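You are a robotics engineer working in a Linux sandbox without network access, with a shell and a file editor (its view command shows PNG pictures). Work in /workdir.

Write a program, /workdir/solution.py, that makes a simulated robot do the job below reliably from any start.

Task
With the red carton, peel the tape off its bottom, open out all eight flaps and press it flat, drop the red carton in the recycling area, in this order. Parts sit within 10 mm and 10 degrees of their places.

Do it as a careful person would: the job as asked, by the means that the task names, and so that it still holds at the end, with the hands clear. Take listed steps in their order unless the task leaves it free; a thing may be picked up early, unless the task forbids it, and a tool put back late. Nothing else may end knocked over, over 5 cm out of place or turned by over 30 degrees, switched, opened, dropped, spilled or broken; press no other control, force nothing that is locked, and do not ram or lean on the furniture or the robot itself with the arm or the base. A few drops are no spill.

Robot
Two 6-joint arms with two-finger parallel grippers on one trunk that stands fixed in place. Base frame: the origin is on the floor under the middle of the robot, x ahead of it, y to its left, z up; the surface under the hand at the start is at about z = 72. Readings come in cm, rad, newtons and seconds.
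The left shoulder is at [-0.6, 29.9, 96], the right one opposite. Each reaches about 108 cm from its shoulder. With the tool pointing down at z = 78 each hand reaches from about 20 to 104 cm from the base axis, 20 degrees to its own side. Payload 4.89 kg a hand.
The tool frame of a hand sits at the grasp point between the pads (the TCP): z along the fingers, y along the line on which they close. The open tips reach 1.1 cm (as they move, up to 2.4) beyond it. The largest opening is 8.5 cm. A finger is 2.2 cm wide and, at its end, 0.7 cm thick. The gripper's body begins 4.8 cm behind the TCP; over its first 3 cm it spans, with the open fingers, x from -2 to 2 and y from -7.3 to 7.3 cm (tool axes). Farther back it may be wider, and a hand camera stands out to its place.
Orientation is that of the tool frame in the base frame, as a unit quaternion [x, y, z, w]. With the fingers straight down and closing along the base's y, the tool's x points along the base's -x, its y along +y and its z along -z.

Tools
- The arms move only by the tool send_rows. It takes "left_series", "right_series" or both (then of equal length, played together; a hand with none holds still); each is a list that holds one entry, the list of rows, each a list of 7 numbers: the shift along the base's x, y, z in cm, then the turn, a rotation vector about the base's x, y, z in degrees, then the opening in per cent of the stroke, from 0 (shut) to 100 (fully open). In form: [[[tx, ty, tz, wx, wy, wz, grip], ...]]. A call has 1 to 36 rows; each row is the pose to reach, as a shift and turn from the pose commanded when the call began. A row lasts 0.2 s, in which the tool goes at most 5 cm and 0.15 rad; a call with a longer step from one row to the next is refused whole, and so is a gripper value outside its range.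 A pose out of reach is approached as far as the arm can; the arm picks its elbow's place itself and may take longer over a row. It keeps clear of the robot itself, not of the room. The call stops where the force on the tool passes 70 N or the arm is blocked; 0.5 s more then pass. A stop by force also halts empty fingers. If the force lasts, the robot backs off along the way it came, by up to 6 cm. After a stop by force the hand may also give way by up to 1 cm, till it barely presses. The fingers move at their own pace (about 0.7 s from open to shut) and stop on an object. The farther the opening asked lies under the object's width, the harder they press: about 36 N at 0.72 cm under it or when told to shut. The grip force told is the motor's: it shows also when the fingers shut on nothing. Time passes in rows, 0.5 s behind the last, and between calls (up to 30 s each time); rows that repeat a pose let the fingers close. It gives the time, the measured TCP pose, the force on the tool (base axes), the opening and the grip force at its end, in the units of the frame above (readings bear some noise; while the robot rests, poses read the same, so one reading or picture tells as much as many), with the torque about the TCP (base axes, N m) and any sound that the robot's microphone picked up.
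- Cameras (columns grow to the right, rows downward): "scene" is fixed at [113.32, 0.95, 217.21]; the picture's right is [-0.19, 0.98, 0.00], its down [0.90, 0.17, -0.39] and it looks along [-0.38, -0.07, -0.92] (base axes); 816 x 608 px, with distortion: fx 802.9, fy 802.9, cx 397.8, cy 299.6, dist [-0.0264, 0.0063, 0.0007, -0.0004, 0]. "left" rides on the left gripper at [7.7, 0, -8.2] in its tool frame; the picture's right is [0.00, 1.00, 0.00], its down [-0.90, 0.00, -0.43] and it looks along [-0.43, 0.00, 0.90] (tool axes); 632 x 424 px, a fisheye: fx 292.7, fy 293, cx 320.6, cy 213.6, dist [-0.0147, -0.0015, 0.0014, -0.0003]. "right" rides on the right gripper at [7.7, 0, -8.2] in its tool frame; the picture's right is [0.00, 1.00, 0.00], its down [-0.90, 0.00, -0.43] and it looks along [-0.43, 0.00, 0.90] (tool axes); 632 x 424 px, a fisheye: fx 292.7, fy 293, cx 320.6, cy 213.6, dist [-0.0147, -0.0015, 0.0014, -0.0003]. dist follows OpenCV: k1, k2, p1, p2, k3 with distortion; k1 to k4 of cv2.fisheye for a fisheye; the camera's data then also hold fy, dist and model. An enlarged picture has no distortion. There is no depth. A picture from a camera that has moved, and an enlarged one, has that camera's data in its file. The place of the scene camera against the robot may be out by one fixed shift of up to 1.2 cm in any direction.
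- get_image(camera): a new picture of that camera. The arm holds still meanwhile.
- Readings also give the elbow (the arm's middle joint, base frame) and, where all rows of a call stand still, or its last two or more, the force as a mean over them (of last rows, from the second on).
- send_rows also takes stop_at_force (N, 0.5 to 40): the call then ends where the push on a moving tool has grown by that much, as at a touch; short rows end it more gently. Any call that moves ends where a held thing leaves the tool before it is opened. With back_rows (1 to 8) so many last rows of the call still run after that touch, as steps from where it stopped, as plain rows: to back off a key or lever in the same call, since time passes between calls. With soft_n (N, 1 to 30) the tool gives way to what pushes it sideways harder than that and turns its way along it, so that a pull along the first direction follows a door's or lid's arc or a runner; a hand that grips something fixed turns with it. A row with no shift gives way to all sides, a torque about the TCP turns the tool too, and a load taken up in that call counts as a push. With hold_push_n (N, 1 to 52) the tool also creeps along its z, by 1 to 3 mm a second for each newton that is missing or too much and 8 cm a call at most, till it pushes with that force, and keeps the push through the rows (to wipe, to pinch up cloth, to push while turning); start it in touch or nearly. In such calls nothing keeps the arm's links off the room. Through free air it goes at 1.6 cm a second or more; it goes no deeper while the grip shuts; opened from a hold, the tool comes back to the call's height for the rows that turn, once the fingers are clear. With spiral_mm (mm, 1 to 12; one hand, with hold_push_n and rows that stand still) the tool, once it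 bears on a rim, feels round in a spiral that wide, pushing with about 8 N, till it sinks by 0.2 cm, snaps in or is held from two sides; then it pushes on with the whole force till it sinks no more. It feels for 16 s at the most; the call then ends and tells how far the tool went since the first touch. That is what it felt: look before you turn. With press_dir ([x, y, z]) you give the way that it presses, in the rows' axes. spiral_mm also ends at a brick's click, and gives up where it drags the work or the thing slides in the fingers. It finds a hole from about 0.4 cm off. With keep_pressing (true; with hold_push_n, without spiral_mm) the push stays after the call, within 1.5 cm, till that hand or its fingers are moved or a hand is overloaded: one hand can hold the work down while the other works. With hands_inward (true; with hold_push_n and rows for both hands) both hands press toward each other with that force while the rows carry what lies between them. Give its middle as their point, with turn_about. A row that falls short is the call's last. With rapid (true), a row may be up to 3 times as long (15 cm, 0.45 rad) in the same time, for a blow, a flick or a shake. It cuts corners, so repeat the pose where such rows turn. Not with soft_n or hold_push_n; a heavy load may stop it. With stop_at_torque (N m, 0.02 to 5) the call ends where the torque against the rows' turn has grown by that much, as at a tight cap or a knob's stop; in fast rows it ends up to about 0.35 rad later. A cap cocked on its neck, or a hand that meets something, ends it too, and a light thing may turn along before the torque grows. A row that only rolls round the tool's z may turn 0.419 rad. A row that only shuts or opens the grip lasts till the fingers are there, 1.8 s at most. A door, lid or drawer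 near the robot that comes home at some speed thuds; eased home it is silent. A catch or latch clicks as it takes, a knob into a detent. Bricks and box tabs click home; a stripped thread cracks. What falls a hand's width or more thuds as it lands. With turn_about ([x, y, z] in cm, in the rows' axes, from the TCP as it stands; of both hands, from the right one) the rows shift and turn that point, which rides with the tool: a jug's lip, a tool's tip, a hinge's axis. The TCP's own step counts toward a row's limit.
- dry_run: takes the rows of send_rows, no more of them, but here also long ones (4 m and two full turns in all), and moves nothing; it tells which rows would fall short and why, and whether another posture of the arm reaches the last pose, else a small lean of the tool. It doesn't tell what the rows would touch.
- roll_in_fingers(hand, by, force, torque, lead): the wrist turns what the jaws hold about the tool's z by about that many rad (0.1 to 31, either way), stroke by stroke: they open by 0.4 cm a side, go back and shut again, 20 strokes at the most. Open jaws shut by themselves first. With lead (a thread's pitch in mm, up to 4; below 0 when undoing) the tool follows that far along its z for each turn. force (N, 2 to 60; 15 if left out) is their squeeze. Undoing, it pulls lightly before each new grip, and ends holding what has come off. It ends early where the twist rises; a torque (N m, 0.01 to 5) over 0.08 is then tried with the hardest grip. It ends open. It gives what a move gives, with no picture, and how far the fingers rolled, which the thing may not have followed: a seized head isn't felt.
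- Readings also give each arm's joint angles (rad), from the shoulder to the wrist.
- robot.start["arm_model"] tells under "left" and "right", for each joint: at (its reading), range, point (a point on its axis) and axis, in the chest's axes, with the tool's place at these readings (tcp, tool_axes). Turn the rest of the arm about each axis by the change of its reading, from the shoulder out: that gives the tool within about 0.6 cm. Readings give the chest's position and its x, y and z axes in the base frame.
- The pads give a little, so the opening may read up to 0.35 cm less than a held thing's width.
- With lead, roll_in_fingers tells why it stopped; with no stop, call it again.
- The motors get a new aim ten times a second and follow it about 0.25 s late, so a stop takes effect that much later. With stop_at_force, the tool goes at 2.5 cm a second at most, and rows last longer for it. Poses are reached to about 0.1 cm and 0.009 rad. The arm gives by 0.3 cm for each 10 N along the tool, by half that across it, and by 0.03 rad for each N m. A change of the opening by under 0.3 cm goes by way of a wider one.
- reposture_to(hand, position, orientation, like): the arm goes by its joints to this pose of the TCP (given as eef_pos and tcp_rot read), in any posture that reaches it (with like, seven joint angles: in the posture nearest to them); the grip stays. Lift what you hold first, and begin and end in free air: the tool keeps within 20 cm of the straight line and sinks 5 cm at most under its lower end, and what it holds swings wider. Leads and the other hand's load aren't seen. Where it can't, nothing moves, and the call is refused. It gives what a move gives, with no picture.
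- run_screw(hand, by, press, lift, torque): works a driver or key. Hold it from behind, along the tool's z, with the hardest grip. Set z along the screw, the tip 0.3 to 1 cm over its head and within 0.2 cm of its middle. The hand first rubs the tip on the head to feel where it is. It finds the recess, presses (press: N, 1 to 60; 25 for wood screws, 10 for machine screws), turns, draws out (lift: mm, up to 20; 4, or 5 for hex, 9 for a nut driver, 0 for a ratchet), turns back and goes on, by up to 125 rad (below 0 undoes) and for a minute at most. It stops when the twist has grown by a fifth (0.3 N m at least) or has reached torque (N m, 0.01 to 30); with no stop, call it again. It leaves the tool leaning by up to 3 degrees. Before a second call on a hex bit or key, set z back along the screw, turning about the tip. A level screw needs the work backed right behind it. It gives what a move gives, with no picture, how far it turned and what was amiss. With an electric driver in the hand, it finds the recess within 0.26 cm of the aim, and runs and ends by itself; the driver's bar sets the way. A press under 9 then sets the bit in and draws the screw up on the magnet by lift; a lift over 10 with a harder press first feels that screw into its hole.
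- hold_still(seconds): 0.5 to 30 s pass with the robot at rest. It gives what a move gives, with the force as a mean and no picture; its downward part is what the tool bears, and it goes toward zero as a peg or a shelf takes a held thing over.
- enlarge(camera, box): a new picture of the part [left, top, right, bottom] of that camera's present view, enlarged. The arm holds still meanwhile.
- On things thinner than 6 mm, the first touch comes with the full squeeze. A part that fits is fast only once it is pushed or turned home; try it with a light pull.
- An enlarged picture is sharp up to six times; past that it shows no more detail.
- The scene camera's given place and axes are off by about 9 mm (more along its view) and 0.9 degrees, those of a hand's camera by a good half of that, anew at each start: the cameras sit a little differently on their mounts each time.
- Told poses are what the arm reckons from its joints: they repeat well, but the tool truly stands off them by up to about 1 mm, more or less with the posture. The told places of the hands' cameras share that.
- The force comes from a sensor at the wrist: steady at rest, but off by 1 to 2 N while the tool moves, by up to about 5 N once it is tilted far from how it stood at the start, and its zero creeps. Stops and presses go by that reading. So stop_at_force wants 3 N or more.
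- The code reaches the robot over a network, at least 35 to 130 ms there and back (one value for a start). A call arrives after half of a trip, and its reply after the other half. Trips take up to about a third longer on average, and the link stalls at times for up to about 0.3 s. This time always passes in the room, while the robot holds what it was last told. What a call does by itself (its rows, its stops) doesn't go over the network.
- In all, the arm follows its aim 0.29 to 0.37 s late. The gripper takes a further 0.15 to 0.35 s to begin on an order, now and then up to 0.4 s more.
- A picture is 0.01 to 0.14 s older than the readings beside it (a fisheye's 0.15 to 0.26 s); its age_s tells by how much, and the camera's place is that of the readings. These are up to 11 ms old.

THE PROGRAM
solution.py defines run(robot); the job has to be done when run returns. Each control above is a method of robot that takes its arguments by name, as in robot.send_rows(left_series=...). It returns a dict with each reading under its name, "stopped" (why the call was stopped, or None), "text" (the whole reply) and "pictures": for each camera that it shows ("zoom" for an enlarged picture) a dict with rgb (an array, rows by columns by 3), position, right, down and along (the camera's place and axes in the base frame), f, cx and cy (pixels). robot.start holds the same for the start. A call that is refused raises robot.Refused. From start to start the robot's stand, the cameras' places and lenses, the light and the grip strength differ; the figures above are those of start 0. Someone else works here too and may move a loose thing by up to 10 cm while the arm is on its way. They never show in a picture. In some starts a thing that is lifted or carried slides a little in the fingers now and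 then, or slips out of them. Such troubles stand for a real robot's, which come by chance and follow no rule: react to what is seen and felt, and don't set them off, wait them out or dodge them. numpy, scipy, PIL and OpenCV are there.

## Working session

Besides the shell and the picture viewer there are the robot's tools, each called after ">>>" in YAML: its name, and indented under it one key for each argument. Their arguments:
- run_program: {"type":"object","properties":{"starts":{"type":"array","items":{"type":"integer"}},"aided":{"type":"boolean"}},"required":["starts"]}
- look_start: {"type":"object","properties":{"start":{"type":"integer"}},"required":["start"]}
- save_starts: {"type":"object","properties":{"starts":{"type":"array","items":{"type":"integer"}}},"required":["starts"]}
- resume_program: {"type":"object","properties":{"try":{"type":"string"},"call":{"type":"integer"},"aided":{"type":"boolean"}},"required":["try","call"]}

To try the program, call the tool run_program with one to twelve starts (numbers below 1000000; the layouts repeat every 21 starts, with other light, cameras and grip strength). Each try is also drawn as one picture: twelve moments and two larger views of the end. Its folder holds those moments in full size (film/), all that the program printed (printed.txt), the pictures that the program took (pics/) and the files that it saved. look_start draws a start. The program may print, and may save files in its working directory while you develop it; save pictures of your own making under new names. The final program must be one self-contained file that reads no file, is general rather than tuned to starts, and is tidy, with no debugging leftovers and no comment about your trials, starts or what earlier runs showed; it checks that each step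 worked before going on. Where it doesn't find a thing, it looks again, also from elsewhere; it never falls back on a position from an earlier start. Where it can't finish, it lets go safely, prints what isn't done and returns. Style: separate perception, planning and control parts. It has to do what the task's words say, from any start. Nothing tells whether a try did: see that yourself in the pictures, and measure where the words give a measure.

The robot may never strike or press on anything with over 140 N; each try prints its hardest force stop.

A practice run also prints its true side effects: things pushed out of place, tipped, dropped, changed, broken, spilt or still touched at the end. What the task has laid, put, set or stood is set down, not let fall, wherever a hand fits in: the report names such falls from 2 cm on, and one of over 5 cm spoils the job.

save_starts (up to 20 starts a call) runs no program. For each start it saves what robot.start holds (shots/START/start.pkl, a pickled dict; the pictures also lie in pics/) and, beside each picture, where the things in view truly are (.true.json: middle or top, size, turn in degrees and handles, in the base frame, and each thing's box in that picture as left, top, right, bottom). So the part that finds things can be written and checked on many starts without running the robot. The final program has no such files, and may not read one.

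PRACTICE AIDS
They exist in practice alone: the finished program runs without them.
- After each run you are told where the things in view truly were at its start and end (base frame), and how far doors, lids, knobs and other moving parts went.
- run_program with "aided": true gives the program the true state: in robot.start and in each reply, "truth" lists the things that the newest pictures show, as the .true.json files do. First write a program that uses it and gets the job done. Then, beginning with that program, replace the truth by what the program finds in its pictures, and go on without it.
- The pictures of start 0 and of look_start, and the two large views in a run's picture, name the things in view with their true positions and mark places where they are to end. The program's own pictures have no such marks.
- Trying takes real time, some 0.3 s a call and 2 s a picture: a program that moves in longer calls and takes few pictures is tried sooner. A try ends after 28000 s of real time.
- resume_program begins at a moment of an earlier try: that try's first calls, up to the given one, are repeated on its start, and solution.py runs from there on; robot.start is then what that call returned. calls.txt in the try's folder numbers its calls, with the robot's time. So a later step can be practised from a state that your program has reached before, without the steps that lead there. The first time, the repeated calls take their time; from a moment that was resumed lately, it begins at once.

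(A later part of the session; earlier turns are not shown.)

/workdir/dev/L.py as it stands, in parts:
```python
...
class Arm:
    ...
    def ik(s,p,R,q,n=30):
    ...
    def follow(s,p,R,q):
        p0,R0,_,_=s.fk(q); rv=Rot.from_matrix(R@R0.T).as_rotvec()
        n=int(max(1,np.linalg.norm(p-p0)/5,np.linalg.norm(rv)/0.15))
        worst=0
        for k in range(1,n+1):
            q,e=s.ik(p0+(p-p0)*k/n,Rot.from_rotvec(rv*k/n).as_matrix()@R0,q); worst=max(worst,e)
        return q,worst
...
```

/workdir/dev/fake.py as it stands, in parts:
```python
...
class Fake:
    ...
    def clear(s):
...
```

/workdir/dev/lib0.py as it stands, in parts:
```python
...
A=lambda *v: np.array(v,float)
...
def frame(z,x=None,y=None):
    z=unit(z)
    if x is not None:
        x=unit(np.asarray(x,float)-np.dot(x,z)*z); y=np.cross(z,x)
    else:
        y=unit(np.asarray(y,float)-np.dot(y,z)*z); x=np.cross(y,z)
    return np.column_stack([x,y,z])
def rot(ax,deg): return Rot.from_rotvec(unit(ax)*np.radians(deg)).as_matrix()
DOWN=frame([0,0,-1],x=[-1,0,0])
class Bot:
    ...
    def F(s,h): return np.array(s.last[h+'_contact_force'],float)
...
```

View /workdir/start0/pics/000_scene.png

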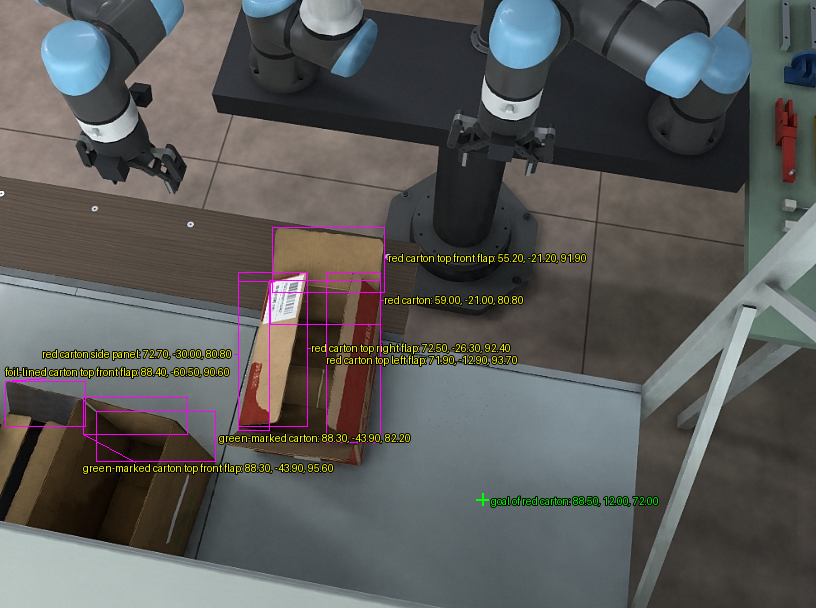

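```bash
cd /workdir; cat dev/kin.py dev/cam.py dev/fake.py; cat dev/srch.py | head -60; ls shots/0 shots/0/pics 2>/dev/null
```

```text
class Arm:
    IDX=[0,1,3,4,5,6]
    def __init__(s,m):
        i=s.IDX
        s.q0=np.array(m['at'])[i]; s.lim=np.array(m['range'])[i]
        s.pt=np.array(m['point'])[i]+[0,0,96]; s.ax=np.array(m['axis'])[i]; s.ax/=np.linalg.norm(s.ax,axis=1)[:,None]
        s.tcp=np.array(m['tcp'])+[0,0,96]; s.R0=Rot.from_matrix(np.array(m['tool_axes']).T).as_matrix()
    def fk(s,q):
        R=np.eye(3); t=np.zeros(3); P=[];X=[]
        Rs=Rot.from_rotvec(s.ax*(q-s.q0)[:,None]).as_matrix()
        for k in range(6):
            P.append(R@s.pt[k]+t); X.append(R@s.ax[k])
            t=t+R@(s.pt[k]-Rs[k]@s.pt[k]); R=R@Rs[k]
        return R@s.tcp+t,R@s.R0,np.array(P),np.array(X)
    def ik(s,p,R,q,n=30):
        q=q.copy()
        for _ in range(n):
            p1,R1,P,X=s.fk(q)
            e=np.r_[(p-p1)/30,Rot.from_matrix(R@R1.T).as_rotvec()]
            if np.linalg.norm(e)<1e-4: break
            J=np.r_[np.cross(X,p1-P).T/30,X.T]
            d=J.T@np.linalg.solve(J@J.T+1e-4*np.eye(6),e)
            q=np.clip(q+d*min(1,0.3/np.abs(d).max()),s.lim[:,0],s.lim[:,1])
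        return q,np.linalg.norm(e)
    def follow(s,p,R,q):
        p0,R0,_,_=s.fk(q); rv=Rot.from_matrix(R@R0.T).as_rotvec()
        n=int(max(1,np.linalg.norm(p-p0)/5,np.linalg.norm(rv)/0.15))
        worst=0
        for k in range(1,n+1):
            q,e=s.ik(p0+(p-p0)*k/n,Rot.from_rotvec(rv*k/n).as_matrix()@R0,q); worst=max(worst,e)
        return q,worst
import cv2, json
def load_pic(path):
    d=json.load(open(path.replace('.png','.json')))
    for k in ('position','right','down','along','dist'):
        if k in d: d[k]=np.array(d[k],float)
    d['rgb']=cv2.imread(path)[...,::-1].copy(); return d
def project(c,P):
    P=np.asarray(P,float)-c['position']; x=P@c['right']; y=P@c['down']; z=P@c['along']
    m=c.get('model'); k=c.get('dist')
    if m=='fisheye':
        r=np.hypot(x,y)+1e-9; t=np.arctan2(r,z); s=t*(1+k[0]*t**2+k[1]*t**4+k[2]*t**6+k[3]*t**8)/r; a,b=x*s,y*s
    else:
        a,b=x/z,y/z
        if m=='radial':
            r=a*a+b*b; s=1+k[0]*r+k[1]*r*r+k[4]*r**3
            a,b=a*s+2*k[2]*a*b+k[3]*(r+2*a*a),b*s+k[2]*(r+2*b*b)+2*k[3]*a*b
    return np.stack([c['f']*a+c['cx'],c.get('fy',c['f'])*b+c['cy']],-1)
def rays(c,uv):
    uv=np.asarray(uv,float).reshape(-1,1,2); K=np.array([[c['f'],0,c['cx']],[0,c.get('fy',c['f']),c['cy']],[0,0,1]])
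    m=c.get('model')
    if m=='fisheye': n=cv2.fisheye.undistortPoints(uv,K,np.array(c['dist']))
    else: n=cv2.undistortPoints(uv,K,np.array(c['dist']) if m else None)
    n=n.reshape(-1,2); d=n[:,:1]*c['right']+n[:,1:]*c['down']+c['along']
    return d/np.linalg.norm(d,axis=1)[:,None]
def onz(c,uv,z):
    d=rays(c,uv); return c['position']+d*((z-c['position'][2])/d[:,2])[:,None]
def tri(obs):
    M=np.zeros((3,3)); v=np.zeros(3)
    for c,uv in obs:
        d=rays(c,uv)[0]; Q=np.eye(3)-np.outer(d,d); M+=Q; v+=Q@c['position']
    return np.linalg.solve(M,v)
def ortho(c,z,x0=25,x1=120,y0=-80,y1=50,s=6):
    X,Y=np.meshgrid(np.arange(x1,x0,-1/s),np.arange(y1,y0,-1/s),indexing='ij')
    uv=project(c,np.stack([X,Y,np.full_like(X,z)],-1)).astype(np.float32)
    return cv2.remap(c['rgb'],uv[...,0],uv[...,1],cv2.INTER_LINEAR)
from L import *
def seg_d(a,b,c,d):
    t=np.linspace(0,1,12)[:,None]; P=a+(b-a)*t; v=d-c
    s=np.clip((P-c)@v/max(v@v,1e-9),0,1)[:,None]
    return np.linalg.norm(P-c-s*v,axis=1).min()
def caps(arm,q):
    p,R,P,X=arm.fk(q); z=R[:,2]; y=R[:,1]; x=R[:,0]; C=p-24.2*z
    o=unit(P[4]-P[3]); e=unit(C-P[4])
    return {'upper':(P[1],P[2]+13.1*o,5.5),'elbow':(P[2]+2*o,P[2]+14*o,6),'fore':(P[2],P[3],4.2),'w1':(P[3]-2*o,P[4],4.5),'w2':(P[4]-e,C,4.5),
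      'w3':(C-2*z,p-11*z,4.3),'body':(p-7*z-4.3*y,p-7*z+4.3*y,2.2),'fing':(p-5*z,p+1.3*z,1.1),'cam':(p+7.7*x-8.2*z,p+8.7*x-10.5*z,2.3)}
class Refused(Exception): pass
class Fake:
    Refused=Refused
    def __init__(s,start,verbose=True):
        s.start=pickle.load(open(f'/workdir/shots/{start}/start.pkl','rb')); s.verbose=verbose
        T={}
        for c in ['scene','left','right']:
            for t in json.load(open(f'/workdir/shots/{start}/pics/000_{c}.true.json'))['things']: T[t['name']]=t
        s.start['truth']=list(T.values()); s.off=A(*T['recycling area']['top'])-A(88.5,12,72)
        s.arm={h:Arm(s.start['arm_model'][h]) for h in('left','right')}; s.q={h:s.arm[h].q0.copy() for h in s.arm}
        s.cmd={h:(A(*s.start[h+'_eef_pos']),Rot.from_quat(s.start[h+'_tcp_rot']).as_matrix()) for h in s.arm}; s.t=0; s.n=0; s.g={h:100 for h in s.arm}
    def rep(s):
        r=dict(s.start); r['text']=''; r['time']=s.t; r['truth']=None
        for h in s.arm:
            p,R,_,_=s.arm[h].fk(s.q[h]); r[h+'_eef_pos']=list(p); r[h+'_tcp_rot']=list(Rot.from_matrix(R).as_quat()); r[h+'_gripper_width']=s.g[h]*0.085
            r[h+'_joint angles']=list(np.insert(s.q[h],2,0))
        return r
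    def clear(s):
        K={h:caps(s.arm[h],s.q[h]) for h in s.arm}; o=s.off; out={}
        out['arms']=min((seg_d(a[0],a[1],b[0],b[1])-a[2]-b[2],i+'/'+j) for i,a in K['left'].items() for j,b in K['right'].items())
        out['pole']=min((seg_d(a[0],a[1],A(62,40,0)+o,A(62,40,250)+o)-a[2]-2.5,i) for i,a in K['left'].items())
        for h in K:
            out[h[0]+'tab']=min([(min(a[0][2],a[1][2])-a[2]-72,i) for i,a in K[h].items() if i!='fing' and max(a[0][0],a[1][0])+a[2]>40+o[0]]+[(99,'')])
            out[h[0]+'self']=min((seg_d(K[h][i][0],K[h][i][1],K[h][j][0],K[h][j][1])-K[h][i][2]-K[h][j][2],i+'/'+j) for i in('fore','upper') for j in('w3','body','cam'))
            lo,hi=A(86,-120,72)+o,A(113,-36,100)+o
            out[h[0]+'box']=min((min(np.linalg.norm(P-np.clip(P,lo,hi)) for P in np.linspace(a[0],a[1],5))-a[2],i) for i,a in K[h].items())
        return out
    def send_rows(s,left_series=None,right_series=None,**kw):
        S={h:v[0] for h,v in(('left',left_series),('right',right_series)) if v}; s.n+=1
        n=len(next(iter(S.values()))); worst={}; err={h:0 for h in S}; dq={h:0 for h in S}; sing={h:9 for h in S}; new={}
        for k in range(n):
            for h in S:
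                r=np.array(S[h][k]); p=s.cmd[h][0]+r[:3]; R=Rot.from_rotvec(np.radians(r[3:6])).as_matrix()@s.cmd[h][1]
                q,e=s.arm[h].follow(p,R,s.q[h]); dq[h]=max(dq[h],np.abs(q-s.q[h]).max()); s.q[h]=q; err[h]=max(err[h],e); new[h]=(p,R); s.g[h]=r[6]
                sing[h]=min(sing[h],abs(np.sin(q[4])))
            if k%2==0 or k==n-1:
                for a,v in s.clear().items(): worst[a]=min(worst.get(a,(999,'')),v)
        s.cmd.update(new); s.t+=0.2*n+0.6
        bad=any(e>2e-3 for e in err.values()) or any(v[0]<3 for v in worst.values()) or any(v>0.4 for v in dq.values()) or any(v<0.25 for v in sing.values())
        if s.verbose or bad:
            print('  !!' if bad else '    ','call',s.n,*['%s q%s err%.3f dq%.2f s%.2f'%(h[0],np.round(np.degrees(s.q[h])).astype(int),err[h],dq[h],sing[h]) for h in S],*['%s=%.0f(%s)'%(a,*v) for a,v in worst.items() if v[0]<6])
        return s.rep()
    def get_image(s,**k): return s.rep()
    enlarge=get_image; hold_still=get_image
if __name__=='__main__':
    import sys
    ns={}; exec(open('/workdir/solution.py').read(),ns); ns['Bot'].show=lambda s,tag='':print(tag) if tag else None
    for st in sys.argv[1:]: print('START',st); ns['run'](Fake(int(st)))
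from fake import *
exec(open('x.py').read())
for st,mids in ((0,[(57,-24),(57,-32),(60,-32)]),(1,[(53,-24),(53,-32),(56,-32)])):
  F=Fake(st)
  for mid in mids:
    for psi in (-85,-100):
      for beta in (20,40):
        C=lying(mid,psi); phi=55
        F.q['left'],e0=F.arm['left'].follow(C(17,12.2,7),rot(Z,-50)@DOWN,F.arm['left'].q0)
        Rl,n=tab_hand(C,phi,beta); R=C.R@Rl
        q,_=F.arm['right'].follow(A(45,-30,110),rot(Z,-40)@DOWN,F.arm['right'].q0)
        out=[]
        for back in (8,0):
            F.q['right'],e=F.arm['right'].follow(C(29,2,8)-back*R[:,2],R,q); c=F.clear()
            out.append('q%s e%.2f '%(np.round(np.degrees(F.q['right'])).astype(int),e+e0)+' '.join('%s=%.0f(%s)'%(a,*v) for a,v in c.items() if v[0]<7))
        print(st,mid,psi,beta,' | '.join(out))
shots/0:
pics
start.pkl

shots/0/pics:
000_left.json
000_left.png
000_left.true.json
000_right.json
000_right.png
000_right.true.json
000_scene.json
000_scene.png
000_scene.true.json
```

```bash
cd /workdir; f=$(find shots/0 pics -name '*scene*.true.json' | head -1); echo $f; python3 -c "
import json,sys
t=json.load(open('$f'))
t=t.get('things',t) if isinstance(t,dict) else t
for x in t: print(json.dumps(x))
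"; cat dev/e5.py; ls runs/008_start0 runs/008_start0/pics | head -80
```

```text
shots/0/pics/000_scene.true.json
{"name": "red carton", "centre": [59.0, -21.0, 80.8], "size": [19.0, 0.3, 16.5], "yaw": -87.0, "tilt": 0, "foot_top_z": [72.5, 89.1], "box": [270, 280, 380, 324]}
{"name": "recycling area", "top": [88.5, 12.0, 72.0], "size": [52.0, 50.0], "yaw": -90.0}
{"name": "red carton top right flap", "centre": [72.5, -26.3, 92.4], "handles": [[72.4, -23.5, 94.7]], "moves": "turns", "axis": [-1.0, -0.05, 0.0], "pivot": [72.7, -30.0, 89.4], "now": 51.2, "shut_open": [90.0, 0.0], "box": [238, 272, 307, 426]}
{"name": "red carton top front flap", "centre": [55.2, -21.2, 91.9], "handles": [[52.3, -21.3, 94.1]], "moves": "turns", "axis": [-0.05, 1.0, 0.0], "pivot": [59.0, -21.0, 89.1], "now": -53.3, "shut_open": [90.0, 0.0], "box": [272, 227, 384, 292]}
{"name": "green-marked carton top front flap", "centre": [88.3, -43.9, 95.6], "handles": [[88.2, -43.9, 98.3]], "moves": "turns", "axis": [0.06, 1.0, 0.0], "pivot": [88.3, -43.9, 91.8], "now": -1.0, "shut_open": [90.0, 0.0], "box": [83, 397, 187, 434]}
{"name": "red carton top left flap", "centre": [71.9, -12.9, 93.7], "handles": [[71.9, -14.6, 96.8]], "moves": "turns", "axis": [1.0, 0.05, 0.0], "pivot": [71.8, -10.7, 89.4], "now": 27.4, "shut_open": [90.0, 0.0], "box": [326, 272, 380, 442]}
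{"name": "red carton side panel", "centre": [72.7, -30.0, 80.8], "handles": [[72.7, -30.0, 87.4]], "moves": "turns", "axis": [0.0, 0.0, 1.0], "pivot": [59.6, -30.5, 80.7], "now": -0.0, "shut_open": [0.0, 88.0], "box": [238, 281, 269, 430]}
{"name": "foil-lined carton top front flap", "centre": [88.4, -60.5, 90.6], "handles": [[87.0, -60.4, 92.4]], "moves": "turns", "axis": [0.06, 1.0, 0.0], "pivot": [90.4, -60.6, 87.7], "now": -35.0, "shut_open": [90.0, 0.0], "box": [5, 381, 85, 426]}
{"name": "green-marked carton", "centre": [88.3, -43.9, 82.2], "size": [15.3, 0.3, 19.2], "yaw": -93.0, "tilt": 0, "foot_top_z": [72.5, 91.8], "box": [96, 411, 215, 461]}
def pinch_wall(b,O,Rc):
    W=lambda u,v,w: O+Rc@A(u,v,w)
    R=Rc@frame([0,0,-1],x=[0,-1,0])
    def tcp(a):
        a=np.radians(a)
        if a>0: v,w=-9.65+9.5*np.sin(a),17.4+9.5*np.cos(a)-2.5
        else: v,w=-9.65+7*np.sin(a),17.4+7*np.cos(a)
        return W(13,v+1.1+0.15,w+2.4)
    b.way('right',[(W(13,0,40),R,0),(tcp(65)+A(0,0,8),None,None)])
    b.way('right',[(tcp(a),None,None) for a in np.linspace(65,-110,15)])
    b.way('right',[(W(13,-13,28),None,None),(None,Rc@DOWN,100),(W(13,-12.5,13.5),None,None)])
    b.way('right',[(W(13,-9.65-max(0.55,g*0.085/2-0.7),13.5),None,g) for g in (90,80,70,60,50,40,30,20,10,0,0,0,0)]); b.show('pinched')
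def run(robot):
    b=Bot(robot)
    c=b.truth['red carton']; Rc=rot([0,0,1],2.8); O=A(*c['centre'][:2],72)
    b.go('left',[45,15,118])
    pinch_wall(b,O,Rc)
    gp,gR=Rc.T@(b.p['right']-O),Rc.T@b.R['right']
    def carton(mid,tau):
        Rc=rot([1,0,0],tau)@rot([0,0,1],90); return mid-Rc@A(13.25,0,8.5),Rc
    def rh(C): return C[0]+C[1]@gp,C[1]@gR,0
    def lh(C,uw,phi,g):
        f=np.radians(phi); return C[0]+C[1]@A(uw[0],0,uw[1]),C[1]@frame([-np.sin(f),0,-np.cos(f)],x=[0,1,0]),g
    b.go('right',b.p['right']+A(0,0,5))
    mid=A(58,-24,91)
    C=carton(mid,40)
    b.way('right',[rh(carton(mid-A(0,0,4),0)),rh(C)]); b.show('present'); tr(b.pic('scene'),True)
    phi=50; f=np.radians(phi); d=A(-np.sin(f),-np.cos(f)); n=A(np.cos(f),-np.sin(f))
    def tcp(w,gap,g):  # wall-side finger's back corner at (wall+gap,w)
        return A(26.65+gap,w)+n*(0.7+g*0.085/2)-d*2.3
    g=30
    b.go('left',*lh(C,tcp(8.5,0.1,g)-d*12,phi,g)); b.pic('left')
    b.go('left',*lh(C,tcp(8.5,1.0,g),phi,g)); b.pic('left')
    b.go('left',*lh(C,tcp(8.5,0.05,g),phi,g)); b.show('at wall'); tr(b.pic('left'))
    b.go('left',*lh(C,tcp(5.6,0.05,g),phi,g),v=0.5); b.show('under'); tr(b.pic('left'))
    b.way('left',[lh(C,tcp(5.6,0.05,k),phi,k) for k in (25,20,15,10,5,0,0,0,0)]); b.show('pinch'); tr(b.pic('left'))
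    hinge=A(26.7,4.5); t0=tcp(5.6,0.05,0); L0=np.linalg.norm(t0-hinge); print('L0',L0)
    def peel(s,ang):
        front=A(26.7,4.5-s) if s<4.5 else A(26.7-(s-4.5),0)
        a=np.radians(ang); return front+(L0+s)*A(np.sin(a),np.cos(a))
    S=[0,0,1,2,3,4,4.5,4.5,4.5]+list(np.arange(6,36,2.0))
    An=[50,90,95,100,105,110,120,150,170]+[180]*15
    for k,(s,a) in enumerate(zip(S,An)):
        phi=min(a,130); C=carton(mid+A(0,-0.35*s,0.65*s),40+(phi-50)/80*25)
        b.rows({'left':b.path('left',[lh(C,peel(s,a),phi,0)],v=1.5),'right':b.path('right',[rh(C)])}); b.show('s=%.1f'%s)
        if k%3==0: tr(b.pic('scene'))
    b.pic('left'); tr(b.pic('scene'),True)
runs/008_start0:
calls.txt
film
film.png
pics
printed.txt
solution.py

runs/008_start0/pics:
000_left.json
000_left.png
000_right.json
000_right.png
000_scene.json
000_scene.png
011_scene.json
011_scene.png
013_left.json
013_left.png
015_left.json
015_left.png
017_left.json
017_left.png
020_left.json
020_left.png
022_left.json
022_left.png
024_scene.json
024_scene.png
028_scene.json
028_scene.png
032_scene.json
032_scene.png
036_scene.json
036_scene.png
040_scene.json
040_scene.png
044_scene.json
044_scene.png
048_scene.json
048_scene.png
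052_scene.json
052_scene.png
055_left.json
055_left.png
056_scene.json
056_scene.png
```

View /workdir/runs/008_start0/film.png

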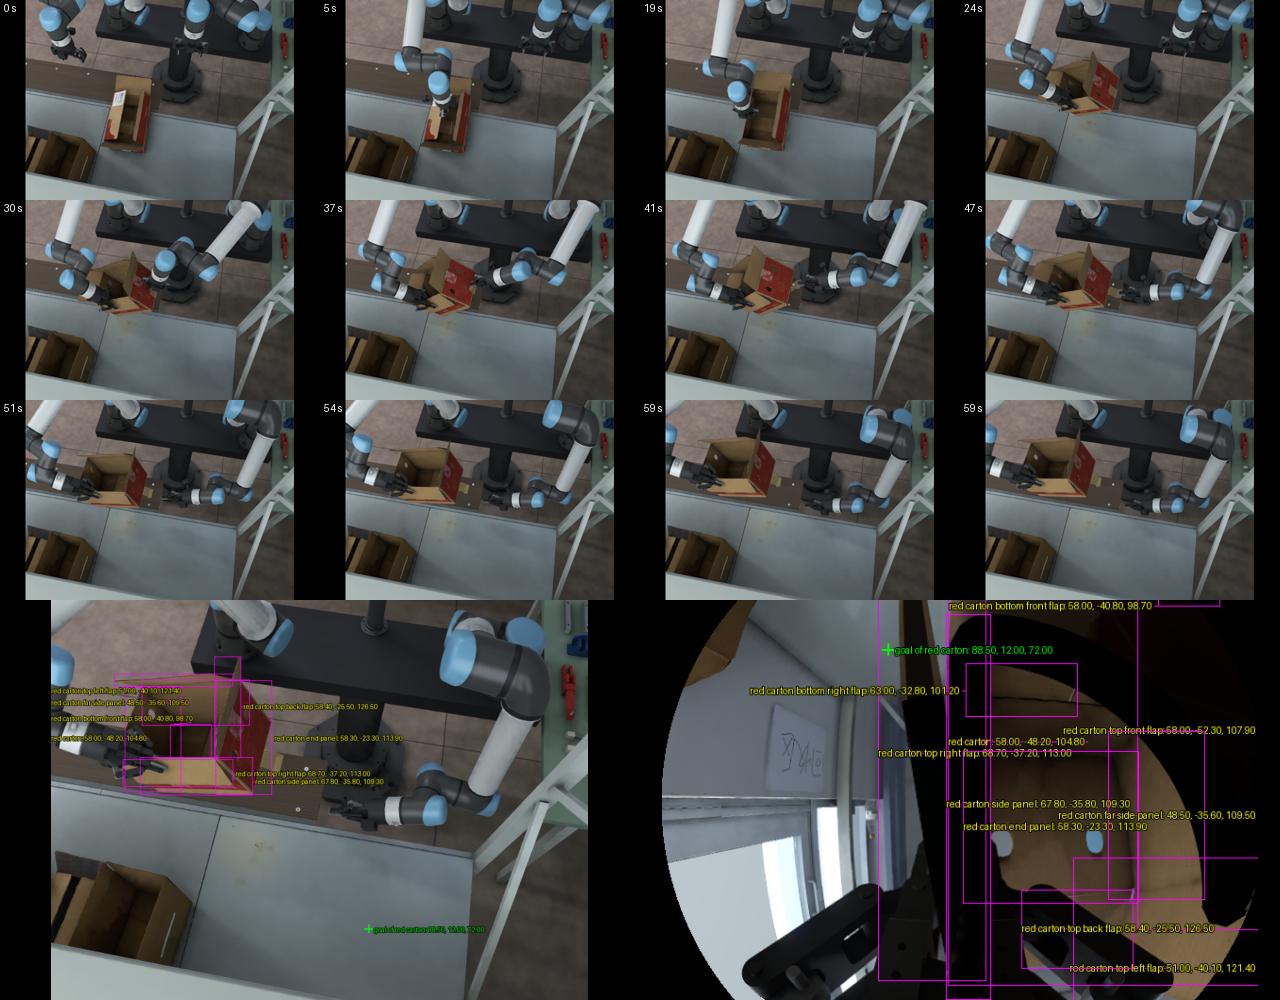

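```bash
cd /workdir; cat runs/008_start0/printed.txt | cut -c1-420 | head -120
```

```text
[5] pinched t=18.1 L p[ 44.98  14.99 117.99] F[-0.3 -0.6  0.5] M[ 0.08 -0.05  0.  ] w8.53 gf0 R p[ 72.48 -30.53  85.51] F[ 0.2 -0.2  0. ] M[-0.02  0.02 -0.02] w1.35 gf32
[7] present t=23.5 L p[ 44.99  14.98 117.99] F[0.  0.1 1.1] M[0.   0.   0.02] w8.53 gf0 R p[ 68.19 -27.45  94.64] F[-1.5 -1.4 -3.6] M[ 0.22 -0.34 -0.15] w1.35 gf32
    {'name': 'red carton', 'centre': [58.1, -34.4, 82.5], 'size': [19.0, 0.3, 16.5], 'yaw': 0.0, 'tilt': 40, 'foot_top_z': [76.0, 89.0]}
    {'name': 'red carton top right flap', 'centre': [68.5, -26.8, 94.1], 'handles': [[69.2, -24.6, 91.4]], 'moves': 'turns', 'axis': [0.0, -0.77, -0.64], 'pivot': [67.7, -29.9, 97.7], 'now': -170.0, 'shut_open': [90.0, 0.0]}
    {'name': 'red carton side panel', 'centre': [67.7, -24.3, 91.1], 'handles': [[67.7, -28.6, 96.2]], 'moves': 'turns', 'axis': [-0.01, -0.64, 0.77], 'pivot': [67.6, -34.3, 82.6], 'now': -0.0, 'shut_open': [0.0, 88.0]}
    {'name': 'red carton bottom right flap', 'centre': [63.0, -18.7, 84.5], 'handles': [[59.4, -18.7, 84.4]], 'moves': 'turns', 'axis': [0.0, 0.77, 0.64], 'pivot': [67.8, -18.8, 84.5], 'now': 89.9, 'shut_open': [90.0, 0.0]}
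    {'name': 'red carton end panel', 'centre': [58.1, -14.0, 99.5], 'moves': 'turns', 'axis': [-0.01, -0.64, 0.77], 'pivot': [67.6, -14.2, 99.5], 'now': 0.0, 'shut_open': [0.0, 88.0]}
    {'name': 'red carton bottom front flap', 'centre': [58.1, -25.4, 79.2], 'handles': [[58.1, -22.7, 81.5]], 'moves': 'turns', 'axis': [1.0, -0.01, 0.0], 'pivot': [58.1, -29.1, 76.2], 'now': 89.7, 'shut_open': [90.0, 0.0]}
    {'name': 'red carton tape', 'centre': [58.1, -11.5, 97.6], 'size': [4.8, 1.2, 2.2], 'yaw': -2.0, 'tilt': 40, 'foot_top_z': [96.3, 98.8]}
    {'name': 'red carton top left flap', 'centre': [50.6, -32.5, 100.8], 'handles': [[52.2, -34.5, 103.3]], 'moves': 'turns', 'axis': [0.0, 0.77, 0.64], 'pivot': [48.4, -29.7, 97.6], 'now': 27.8, 'shut_open': [90.0, 0.0]}
    {'name': 'red carton bottom left flap', 'centre': [53.3, -18.7, 84.4], 'handles': [[56.8, -18.7, 84.4]], 'moves': 'turns', 'axis': [0.0, -0.77, -0.64], 'pivot': [48.5, -18.6, 84.4], 'now': 89.9, 'shut_open': [90.0, 0.0]}
    {'name': 'red carton top back flap', 'centre': [58.0, -20.3, 110.6], 'handles': [[58.0, -21.0, 114.1]], 'moves': 'turns', 'axis': [1.0, -0.01, 0.0], 'pivot': [58.0, -19.4, 105.9], 'now': -29.4, 'shut_open': [90.0, 0.0]}
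    {'name': 'red carton far side panel', 'centre': [48.4, -24.2, 91.0], 'moves': 'turns', 'axis': [-0.01, -0.64, 0.77], 'pivot': [48.6, -34.2, 82.5], 'now': -0.0, 'shut_open': [0.0, 88.0]}
    {'name': 'red carton tape length', 'centre': [58.1, -9.8, 94.7], 'moves': 'turns', 'axis': [1.0, -0.01, 0.0], 'pivot': [58.1, -11.2, 96.4], 'now': 24.1, 'shut_open': [0.0, 165.0]}
    {'name': 'red carton top front flap', 'centre': [58.0, -44.5, 88.5], 'handles': [[58.0, -48.0, 88.2]], 'moves': 'turns', 'axis': [-1.0, 0.01, 0.0], 'pivot': [58.0, -39.7, 88.9], 'now': -54.8, 'shut_open': [90.0, 0.0]}
[13] at wall t=28.2 L p[ 58.04 -11.32 101.57] F[0.2 0.4 1.2] M[0.   0.02 0.02] w2.52 gf0 R p[ 68.22 -27.4   94.67] F[-1.3 -2.1 -2.9] M[ 0.23 -0.33 -0.12] w1.35 gf32
     bottom_front=90 bottom_left=90 end_panel=0 far_side_panel=-0 red carton c[58.1, -34.4, 82.6] yaw0.0 tilt40 red carton tape c[58.1, -11.5, 97.6] yaw-2.0 tilt40 side_panel=-0 tape_length=24 top_back=-29 top_front=-55 top_left=28 top_right=-170
[15] under t=30.2 L p[58.03 -9.46 99.34] F[-0.6  0.3  0.3] M[-0.02 -0.12  0.03] w2.52 gf0 R p[ 68.22 -27.4   94.67] F[-1.2 -1.7 -3.3] M[ 0.24 -0.34 -0.12] w1.35 gf32
     bottom_front=90 bottom_left=90 end_panel=0 far_side_panel=-0 red carton c[58.1, -34.4, 82.6] yaw0.0 tilt40 red carton tape c[58.1, -11.0, 97.6] yaw-3.0 tilt17 side_panel=-0 tape_length=47 top_back=-29 top_front=-55 top_left=28 top_right=-170
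[17] pinch t=32.8 L p[ 57.98 -10.7   99.55] F[-1.6  3.3  0.4] M[-0.03 -0.03  0.  ] w0.05 gf27 R p[ 68.22 -27.46  94.68] F[-0.1 -4.1 -3. ] M[ 0.22 -0.33 -0.06] w1.35 gf32
     bottom_front=90 bottom_left=90 end_panel=0 far_side_panel=-0 red carton c[58.1, -34.5, 82.6] yaw0.0 tilt40 red carton tape c[58.1, -11.1, 97.6] yaw-3.0 tilt14 side_panel=-0 tape_length=50 top_back=-29 top_front=-55 top_left=28 top_right=-170
L0 3.0104479504902026
[19] s=0.0 t=33.8 L p[ 57.97 -10.61  99.52] F[-0.6  0.4  0. ] M[ 0.02 -0.04  0.  ] w0.05 gf28 R p[ 68.21 -27.38  94.68] F[-0.7 -1.7 -3. ] M[ 0.16 -0.32 -0.08] w1.35 gf32
     bottom_front=90 bottom_left=90 end_panel=0 far_side_panel=-0 red carton c[58.1, -34.4, 82.6] yaw0.0 tilt40 side_panel=-0 tape_length=50 top_back=-29 top_front=-55 top_left=28 top_right=-170
[21] s=0.0 t=35.4 L p[ 57.98 -10.74 101.54] F[-1.8  3.2 -0.6] M[0.21 0.01 0.03] w0.05 gf27 R p[ 68.26 -28.2   93.89] F[-0.4 -5.1 -1.4] M[ 0.64 -0.23 -0.09] w1.35 gf32
[22] s=1.0 t=36.3 L p[ 58.04 -10.25 102.44] F[  5.3 -14.4  -4.8] M[-0.08  0.   -0.19] w0.05 gf28 R p[ 68.08 -28.02  94.53] F[-6.9 12.7  3.1] M[ 0.37 -0.23 -0.47] w1.35 gf32
[23] s=2.0 t=37.3 L p[ 58.04  -9.2  103.47] F[  6.  -15.2  -4.6] M[-0.19 -0.07 -0.3 ] w0.05 gf27 R p[ 68.08 -28.39  95.01] F[-7.4 14.4  2.1] M[ 0.11 -0.26 -0.46] w1.35 gf33
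     bottom_front=90 bottom_right=88 end_panel=-0 far_side_panel=0 red carton c[57.8, -32.2, 81.7] yaw-1.0 tilt53 red carton tape c[58.1, -10.6, 102.1] yaw-4.0 tilt22 side_panel=0 tape_length=82 top_back=-29 top_front=-56 top_left=28 top_right=-170
[25] s=3.0 t=38.6 L p[ 57.95  -7.88 104.38] F[  4.6 -12.5  -4. ] M[-0.06 -0.18 -0.09] w0.05 gf28 R p[ 68.09 -28.92  95.5 ] F[-6.4 10.9  1.3] M[ 0.27 -0.19 -0.34] w1.35 gf32
[26] s=4.0 t=39.7 L p[ 57.96  -6.48 105.2 ] F[ 4.8 -9.9 -3.6] M[ 0.05 -0.11 -0.03] w0.05 gf28 R p[ 68.11 -29.37  96.03] F[-6.7  9.2  1. ] M[ 0.46 -0.25 -0.16] w1.35 gf32
[27] s=4.5 t=40.6 L p[ 58.02  -5.64 105.63] F[ 4.6 -9.8 -4.4] M[ 0.09 -0.05  0.01] w0.05 gf27 R p[ 68.16 -29.73  96.13] F[-6.3  8.3  1.7] M[ 0.4  -0.28 -0.21] w1.35 gf31
     bottom_front=90 bottom_left=88 bottom_right=88 end_panel=-0 far_side_panel=0 red carton c[57.9, -32.8, 82.8] yaw0.0 tilt56 red carton tape c[58.1, -7.4, 104.6] yaw-3.0 tilt34 side_panel=0 tape_length=-12 tape_length=33 top_back=-29 top_front=-56 top_left=28 top_right=-170
[29] s=4.5 t=41.8 L p[ 57.98  -4.84 103.26] F[ 2.4 -4.5  1.1] M[ 0.26 -0.12  0.05] w0.05 gf28 R p[ 68.19 -29.99  95.82] F[-3.8  3.3 -2.2] M[ 0.03 -0.34 -0.11] w1.35 gf32
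[30] s=4.5 t=42.9 L p[ 57.99  -4.82 100.66] F[-0.1  3.8  2.8] M[ 0.22 -0.09  0.06] w0.05 gf27 R p[ 68.27 -30.33  95.79] F[-1.3 -4.7 -4.8] M[-0.02 -0.4  -0.14] w1.35 gf31
[31] s=6.0 t=44.0 L p[58.02 -4.9  98.53] F[-0.3  7.   7.2] M[ 0.23 -0.25  0.18] w0.05 gf27 R p[ 68.26 -31.03  96.69] F[-0.2 -8.1 -8.8] M[-0.99 -0.61 -0.27] w1.35 gf32
     bottom_front=90 bottom_left=89 end_panel=0 far_side_panel=-0 red carton c[58.2, -37.8, 85.4] yaw0.0 tilt36 red carton tape c[58.2, -6.7, 97.7] yaw-2.0 tilt42 side_panel=-0 tape_length=-10 tape_length=22 top_back=-29 top_front=-56 top_left=28 top_right=-170
[33] s=8.0 t=45.0 L p[57.9  -4.64 96.92] F[-0.9  6.2 -0.4] M[ 0.31  0.1  -0.13] w0.05 gf27 R p[ 68.33 -31.77  98.24] F[ 0.4 -7.1 -1.8] M[ 0.54 -0.28  0.05] w1.35 gf32
[34] s=10.0 t=45.9 L p[57.97 -4.79 95.78] F[ 1.8 -3.3  4.9] M[ 0.08 -0.08  0.1 ] w0.05 gf28 R p[ 68.12 -31.93  99.31] F[-4.3  2.8 -6.3] M[-0.29 -0.64 -0.32] w1.35 gf32
[35] s=12.0 t=46.9 L p[58.01 -4.91 94.8 ] F[  8.3 -18.2  14.7] M[-0.33 -0.11  0.33] w0.08 gf28 R p[ 67.92 -32.1  100.23] F[ -9.4  17.4 -16.6] M[-1.57 -1.14 -0.56] w1.43 gf33
     bottom_front=90 bottom_left=87 bottom_right=87 end_panel=-0 far_side_panel=-0 red carton c[58.2, -39.0, 88.8] yaw-1.0 tilt34 red carton tape c[58.2, -6.7, 94.0] yaw-1.0 tilt45 side_panel=0 tape_length=-54 tape_length=65 top_back=-29 top_front=-56 top_left=28 top_right=-170
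[37] s=14.0 t=48.5 L p[58.01 -4.77 93.41] F[  8.6 -21.9  14.7] M[-0.28  0.02  0.25] w0.08 gf28 R p[ 67.87 -32.59 101.47] F[-10.4  20.6 -15.3] M[-0.66 -0.96 -0.57] w1.20 gf36
[38] s=16.0 t=49.6 L p[58.05 -4.82 92.14] F[ 12.6 -32.3  18.2] M[-0.45  0.14  0.32] w0.31 gf31 R p[ 67.75 -32.82 102.61] F[-13.5  31.2 -19.7] M[ 0.04 -0.79 -0.52] w1.04 gf36
   NOTE ['stopped in row 1 (left hand): the held thing left the tool; the commanded pose is now the measured one']
STOPPED stopped in row 1 (left hand): the held thing left the tool; the commanded pose is now the measured one
[39] s=18.0 t=50.8 L p[58.03 -3.44 90.22] F[0.3 1.1 0.9] M[ 0.15 -0.08 -0.04] w0.00 gf28 R p[ 68.21 -34.95 104.53] F[-2.2 -2.1 -3.5] M[ 0.2  -0.32 -0.3 ] w0.99 gf36
     bottom_back=90 bottom_front=90 bottom_right=90 end_panel=0 far_side_panel=-0 red carton c[58.2, -42.7, 94.2] yaw0.0 tilt20 red carton tape c[58.5, -11.4, 92.5] yaw2.0 tilt151 side_panel=-0 tape_length=0 tape_length=120 tape_length=43 top_back=-28 top_front=-145 top_left=30 top_right=-170
[41] s=20.0 t=51.8 L p[58.02 -3.35 88.88] F[0.2 0.7 1.6] M[ 0.28 -0.09 -0.04] w0.00 gf29 R p[ 68.16 -35.64 105.91] F[-1.9 -2.7 -3.7] M[ 0.26 -0.31 -0.27] w0.99 gf35
[42] s=22.0 t=52.7 L p[57.96 -3.05 87.54] F[0.5 1.5 1.5] M[ 0.21 -0.06 -0.07] w0.00 gf29 R p[ 68.15 -36.34 107.21] F[-1.8 -1.8 -3.5] M[ 0.18 -0.3  -0.22] w0.99 gf36
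[43] s=24.0 t=53.6 L p[57.99 -2.78 86.15] F[-0.5  1.4  2.2] M[ 0.3  -0.13  0.06] w0.00 gf29 R p[ 68.14 -37.   108.52] F[-1.5 -2.  -3.4] M[ 0.16 -0.29 -0.2 ] w0.99 gf36
     bottom_back=90 bottom_front=90 bottom_right=90 end_panel=0 far_side_panel=-0 red carton c[58.0, -44.6, 98.2] yaw-1.0 tilt20 red carton tape c[58.3, -13.3, 96.7] yaw2.0 tilt151 side_panel=-0 tape_length=0 tape_length=120 tape_length=43 top_back=-28 top_front=-145 top_left=30 top_right=-170
[45] s=26.0 t=54.7 L p[57.93 -2.52 84.76] F[-0.2  1.6  2.1] M[ 0.29 -0.11  0.01] w0.00 gf29 R p[ 68.15 -37.74 109.81] F[-1.7 -2.2 -4.2] M[ 0.31 -0.28 -0.22] w0.99 gf36
[46] s=28.0 t=55.6 L p[58.   -2.27 83.5 ] F[0.  0.8 1.9] M[ 0.32 -0.09 -0.01] w0.00 gf29 R p[ 68.14 -38.39 111.16] F[-1.9 -2.3 -3.5] M[ 0.21 -0.31 -0.24] w0.99 gf36
[47] s=30.0 t=56.5 L p[57.94 -1.99 82.1 ] F[0.  1.3 2.5] M[ 0.37 -0.09 -0.01] w0.00 gf29 R p[ 68.13 -39.15 112.4 ] F[-1.8 -2.2 -3.7] M[ 0.23 -0.31 -0.22] w0.99 gf36
     bottom_back=90 bottom_front=90 bottom_left=90 end_panel=0 far_side_panel=-0 red carton c[58.0, -46.8, 102.2] yaw-1.0 tilt20 red carton tape c[58.3, -15.4, 100.6] yaw2.0 tilt151 side_panel=-0 tape_length=120 tape_length=43 top_back=-28 top_front=-145 top_left=30 top_right=-170
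[49] s=32.0 t=57.5 L p[58.   -1.66 80.69] F[0.  2.  1.8] M[ 0.22 -0.1   0.  ] w0.00 gf29 R p[ 68.15 -39.79 113.72] F[-1.6 -2.1 -3.8] M[ 0.25 -0.29 -0.22] w0.99 gf35
[50] s=34.0 t=58.4 L p[57.95 -1.46 79.38] F[0.1 1.6 1. ] M[ 0.14 -0.1  -0.02] w0.00 gf29 R p[ 68.19 -40.51 115.03] F[-1.8 -2.4 -3.3] M[ 0.18 -0.31 -0.25] w0.99 gf36
    {'name': 'red carton', 'centre': [58.0, -48.2, 104.8], 'size': [19.0, 0.3, 16.5], 'yaw': -1.0, 'tilt': 20, 'foot_top_z': [96.9, 112.7]}
    {'name': 'red carton top right flap', 'centre': [68.7, -37.2, 113.0], 'handles': [[69.3, -36.0, 109.6]], 'moves': 'turns', 'axis': [-0.01, -0.94, -0.35], 'pivot': [67.9, -38.8, 117.4], 'now': -170.0, 'shut_open': [90.0, 0.0]}
    {'name': 'red carton side panel', 'centre': [67.8, -35.8, 109.3], 'handles': [[67.9, -38.1, 115.5]], 'moves': 'turns', 'axis': [0.01, -0.35, 0.94], 'pivot': [67.5, -48.1, 104.7], 'now': -0.0, 'shut_open': [0.0, 88.0]}
    {'name': 'red carton bottom right flap', 'centre': [63.0, -32.8, 101.2], 'handles': [[59.4, -32.7, 101.2]], 'moves': 'turns', 'axis': [0.01, 0.94, 0.35], 'pivot': [67.8, -32.8, 101.2], 'now': 89.7, 'shut_open': [90.0, 0.0]}
    {'name': 'red carton top front flap', 'centre': [58.0, -52.3, 107.9], 'handles': [[58.0, -53.2, 104.5]], 'moves': 'turns', 'axis': [-1.0, 0.01, 0.01], 'pivot': [58.1, -51.0, 112.5], 'now': -144.8, 'shut_open': [90.0, 0.0]}
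    {'name': 'red carton top left flap', 'centre': [51.0, -40.1, 121.4], 'handles': [[52.8, -41.2, 124.3]], 'moves': 'turns', 'axis': [0.01, 0.94, 0.35], 'pivot': [48.6, -38.6, 117.6], 'now': 30.2, 'shut_open': [90.0, 0.0]}
    {'name': 'red carton tape length', 'centre': [58.1, -36.3, 99.7], 'moves': 'turns', 'axis': [1.0, -0.01, -0.01], 'pivot': [58.1, -34.5, 100.4], 'now': -0.1, 'shut_open': [0.0, 165.0]}
    {'name': 'red carton tape length', 'centre': [58.1, -32.7, 101.1], 'moves': 'turns', 'axis': [1.0, -0.01, -0.01], 'pivot': [58.2, -30.9, 101.7], 'now': 0.1, 'shut_open': [0.0, 165.0]}
    {'name': 'red carton bottom front flap', 'centre': [58.0, -40.8, 98.7], 'handles': [[58.1, -37.4, 99.9]], 'moves': 'turns', 'axis': [1.0, -0.01, -0.01], 'pivot': [58.0, -45.3, 97.0], 'now': 89.7, 'shut_open': [90.0, 0.0]}
    {'name': 'red carton tape length', 'centre': [58.0, -39.9, 98.4], 'moves': 'turns', 'axis': [1.0, -0.01, -0.01], 'pivot': [58.1, -38.1, 99.1], 'now': 0.1, 'shut_open': [0.0, 165.0]}
    {'name': 'red carton tape length', 'centre': [58.2, -29.1, 102.4], 'moves': 'turns', 'axis': [1.0, -0.01, -0.01], 'pivot': [58.2, -27.3, 103.1], 'now': -0.1, 'shut_open': [0.0, 165.0]}
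    {'name': 'red carton end panel', 'centre': [58.3, -23.3, 113.9], 'moves': 'turns', 'axis': [0.01, -0.35, 0.94], 'pivot': [67.8, -23.5, 113.8], 'now': 0.0, 'shut_open': [0.0, 88.0]}
    {'name': 'red carton tape length', 'centre': [58.0, -43.5, 97.1], 'moves': 'turns', 'axis': [1.0, -0.01, -0.01], 'pivot': [58.0, -41.7, 97.7], 'now': -0.1, 'shut_open': [0.0, 165.0]}
    {'name': 'red carton far side panel', 'centre': [48.5, -35.6, 109.5], 'moves': 'turns', 'axis': [0.01, -0.35, 0.94], 'pivot': [48.5, -47.9, 104.9], 'now': -0.0, 'shut_open': [0.0, 88.0]}
    {'name': 'red carton top back flap', 'centre': [58.4, -25.5, 126.5], 'handles': [[58.5, -25.0, 130.0]], 'moves': 'turns', 'axis': [1.0, -0.01, -0.01], 'pivot': [58.4, -26.2, 121.7], 'now': -28.1, 'shut_open': [90.0, 0.0]}
```

```bash
cd /workdir/dev; cat > srch2.py <<'EOF'
from fake import *
import sys,itertools
Z=A(0,0,1)
def hd(deg): return A(np.cos(np.radians(deg)),np.sin(np.radians(deg)),0)
def poses(mid,psi,ch,beta,cam,endth):
    w=-hd(psi); u=hd(psi+90*ch)   # ch=+1: on left wall
    O=A(*mid,81.8)-13.25*u-8.8*w
    P=lambda U,W:O+U*u+W*w
    def hand(T,phi):
        t=u*np.sin(np.radians(phi))+w*np.cos(np.radians(phi)); be=np.radians(beta)
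        z=-t*np.cos(be)-Z*np.sin(be); x=(t*np.sin(be)-Z*np.cos(be))*cam
        return P(*T)+2.2*t+1.0*Z,frame(z,x=x)
    d=lambda a:A(np.sin(np.radians(a)),np.cos(np.radians(a)))
    out=[hand((30,7),70),hand((26.7,7),70),hand((26.7,4.5),100),hand(A(26.7,0)+4.5*d(120),120),hand(A(26.7,0)+4.5*d(200),145)]
    for s in (8,16,27): out.append(hand(A(26.7-s,0)+(5.5+s)*d(90+endth),150))
    return out,P
def seed(arm,h,p):
    return arm.q0.copy()
def evalc(F,peel,mid,psi,ch,beta,cam,endth,hold,hyaw,verbose=False):
    other='left' if peel=='right' else 'right'
    ps,P=poses(mid,psi,ch,beta,cam,endth)
    ao=F.arm[other]; hp=P(*hold)+Z*11
    F.q[other],e=ao.follow(hp,rot(Z,hyaw)@DOWN,ao.q0)
    m={'hreach':(np.degrees(F.q[other][2])-20)/4 if e<1e-3 else -5-e*30}
    a=F.arm[peel]; q=a.q0
    # go first to a vertical pose with the same heading, rolled the short way from the arm's plane
    p,R=ps[0]; base=A(6,42 if peel=='left' else -42,0); h0=np.degrees(np.arctan2(*(p-base)[1::-1]))
    q,_=a.ik(A(p[0],p[1],100),rot(Z,h0)@DOWN,q,60)
    for p,R in ps:
        q,e=a.follow(p,R,q); F.q[peel]=q; c=F.clear(); qd=np.degrees(q)
        cur={k:v[0] for k,v in c.items() if k not in('ltab','rtab')}; cur['lself']+=2; cur['rself']+=2
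        cur['ik']=20 if e<1e-3 else -5-e*30; cur['elb']=min(qd[2]-20,160-qd[2])/4; cur['q6']=(175-abs(qd[5]))/3; cur['sing']=(abs(np.sin(q[4]))-0.3)*30
        cur['plate']=min(p[0],(p+7.7*R[:,0]-8.2*R[:,2])[0])-26
        for k,v in cur.items(): m[k]=min(m.get(k,99),v)
        if verbose: print(p,np.round(qd),{k:(round(v[0]),v[1]) for k,v in c.items() if v[0]<8})
    k=min(m,key=m.get); return m[k],k
if __name__=='__main__':
    st=int(sys.argv[1]); F=Fake(st); o=F.off; rng=np.random.default_rng(0)
    for peel,ch,psis,cam in (('right',1,(-140,-70),1),('right',-1,(-140,-70),1),('left',1,(50,120),1),('left',-1,(70,140),1)):
        def f(x):
            mid=x[:2]; pen=max(0,55+o[0]-mid[0])+max(0,mid[1]-(-17+o[1]))+max(0,mid[0]-70-o[0])
            if pen>0: return -20-pen,'place'
            return evalc(F,peel,mid,x[2],ch,60,cam,np.clip(x[3],105,150),(np.clip(x[4],10,20),np.clip(x[5],5,10)),np.clip(x[6],-140,140))
        best=(-99,''),None
        for i in range(260):
            if i<50: x=A(rng.uniform(55,70)+o[0],rng.uniform(-35,-17)+o[1],rng.uniform(*psis),rng.uniform(105,140),15,8,rng.uniform(-100,100))
            else: x=best[1]+rng.normal(size=7)*A(2,2,5,6,2,1,20)*rng.choice([0.4,1])
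            s=f(x)
            if s[0]>best[0][0]: best=s,x
        print(st,peel,ch,'score %.1f %s'%best[0],best[1],flush=True)
EOF
(timeout 550 python3 srch2.py 0 > /tmp/a0.txt &  timeout 550 python3 srch2.py 2 > /tmp/a2.txt; wait); cat /tmp/a0.txt /tmp/a2.txt
```

```text
0 right 1 score -2.3 rbox [  67.53  -18.6  -126.27  107.32   10.51    7.3     4.95]
0 right -1 score 4.0 elb [  69.79  -17.23 -117.36  122.07   15.53    6.78    4.62]
0 left 1 score 4.7 plate [ 59.69 -37.15  88.57 126.78  19.29   7.15 -92.42]
0 left -1 score -8.6 plate [ 66.26 -17.12 138.81 102.28  17.86   6.4   81.28]
2 right 1 score 0.8 plate [  66.48  -18.37 -120.89  100.35    7.97    7.99   71.38]
2 right -1 score 5.8 hreach [  74.81  -17.06 -128.24  127.49   19.81   10.86  179.31]
2 left 1 score 4.8 pole [ 64.3  -22.78 112.43 106.49  16.1    9.09  32.12]
2 left -1 score 3.5 plate [ 74.89 -20.1  164.98 146.78  15.75   9.62 -51.05]
```

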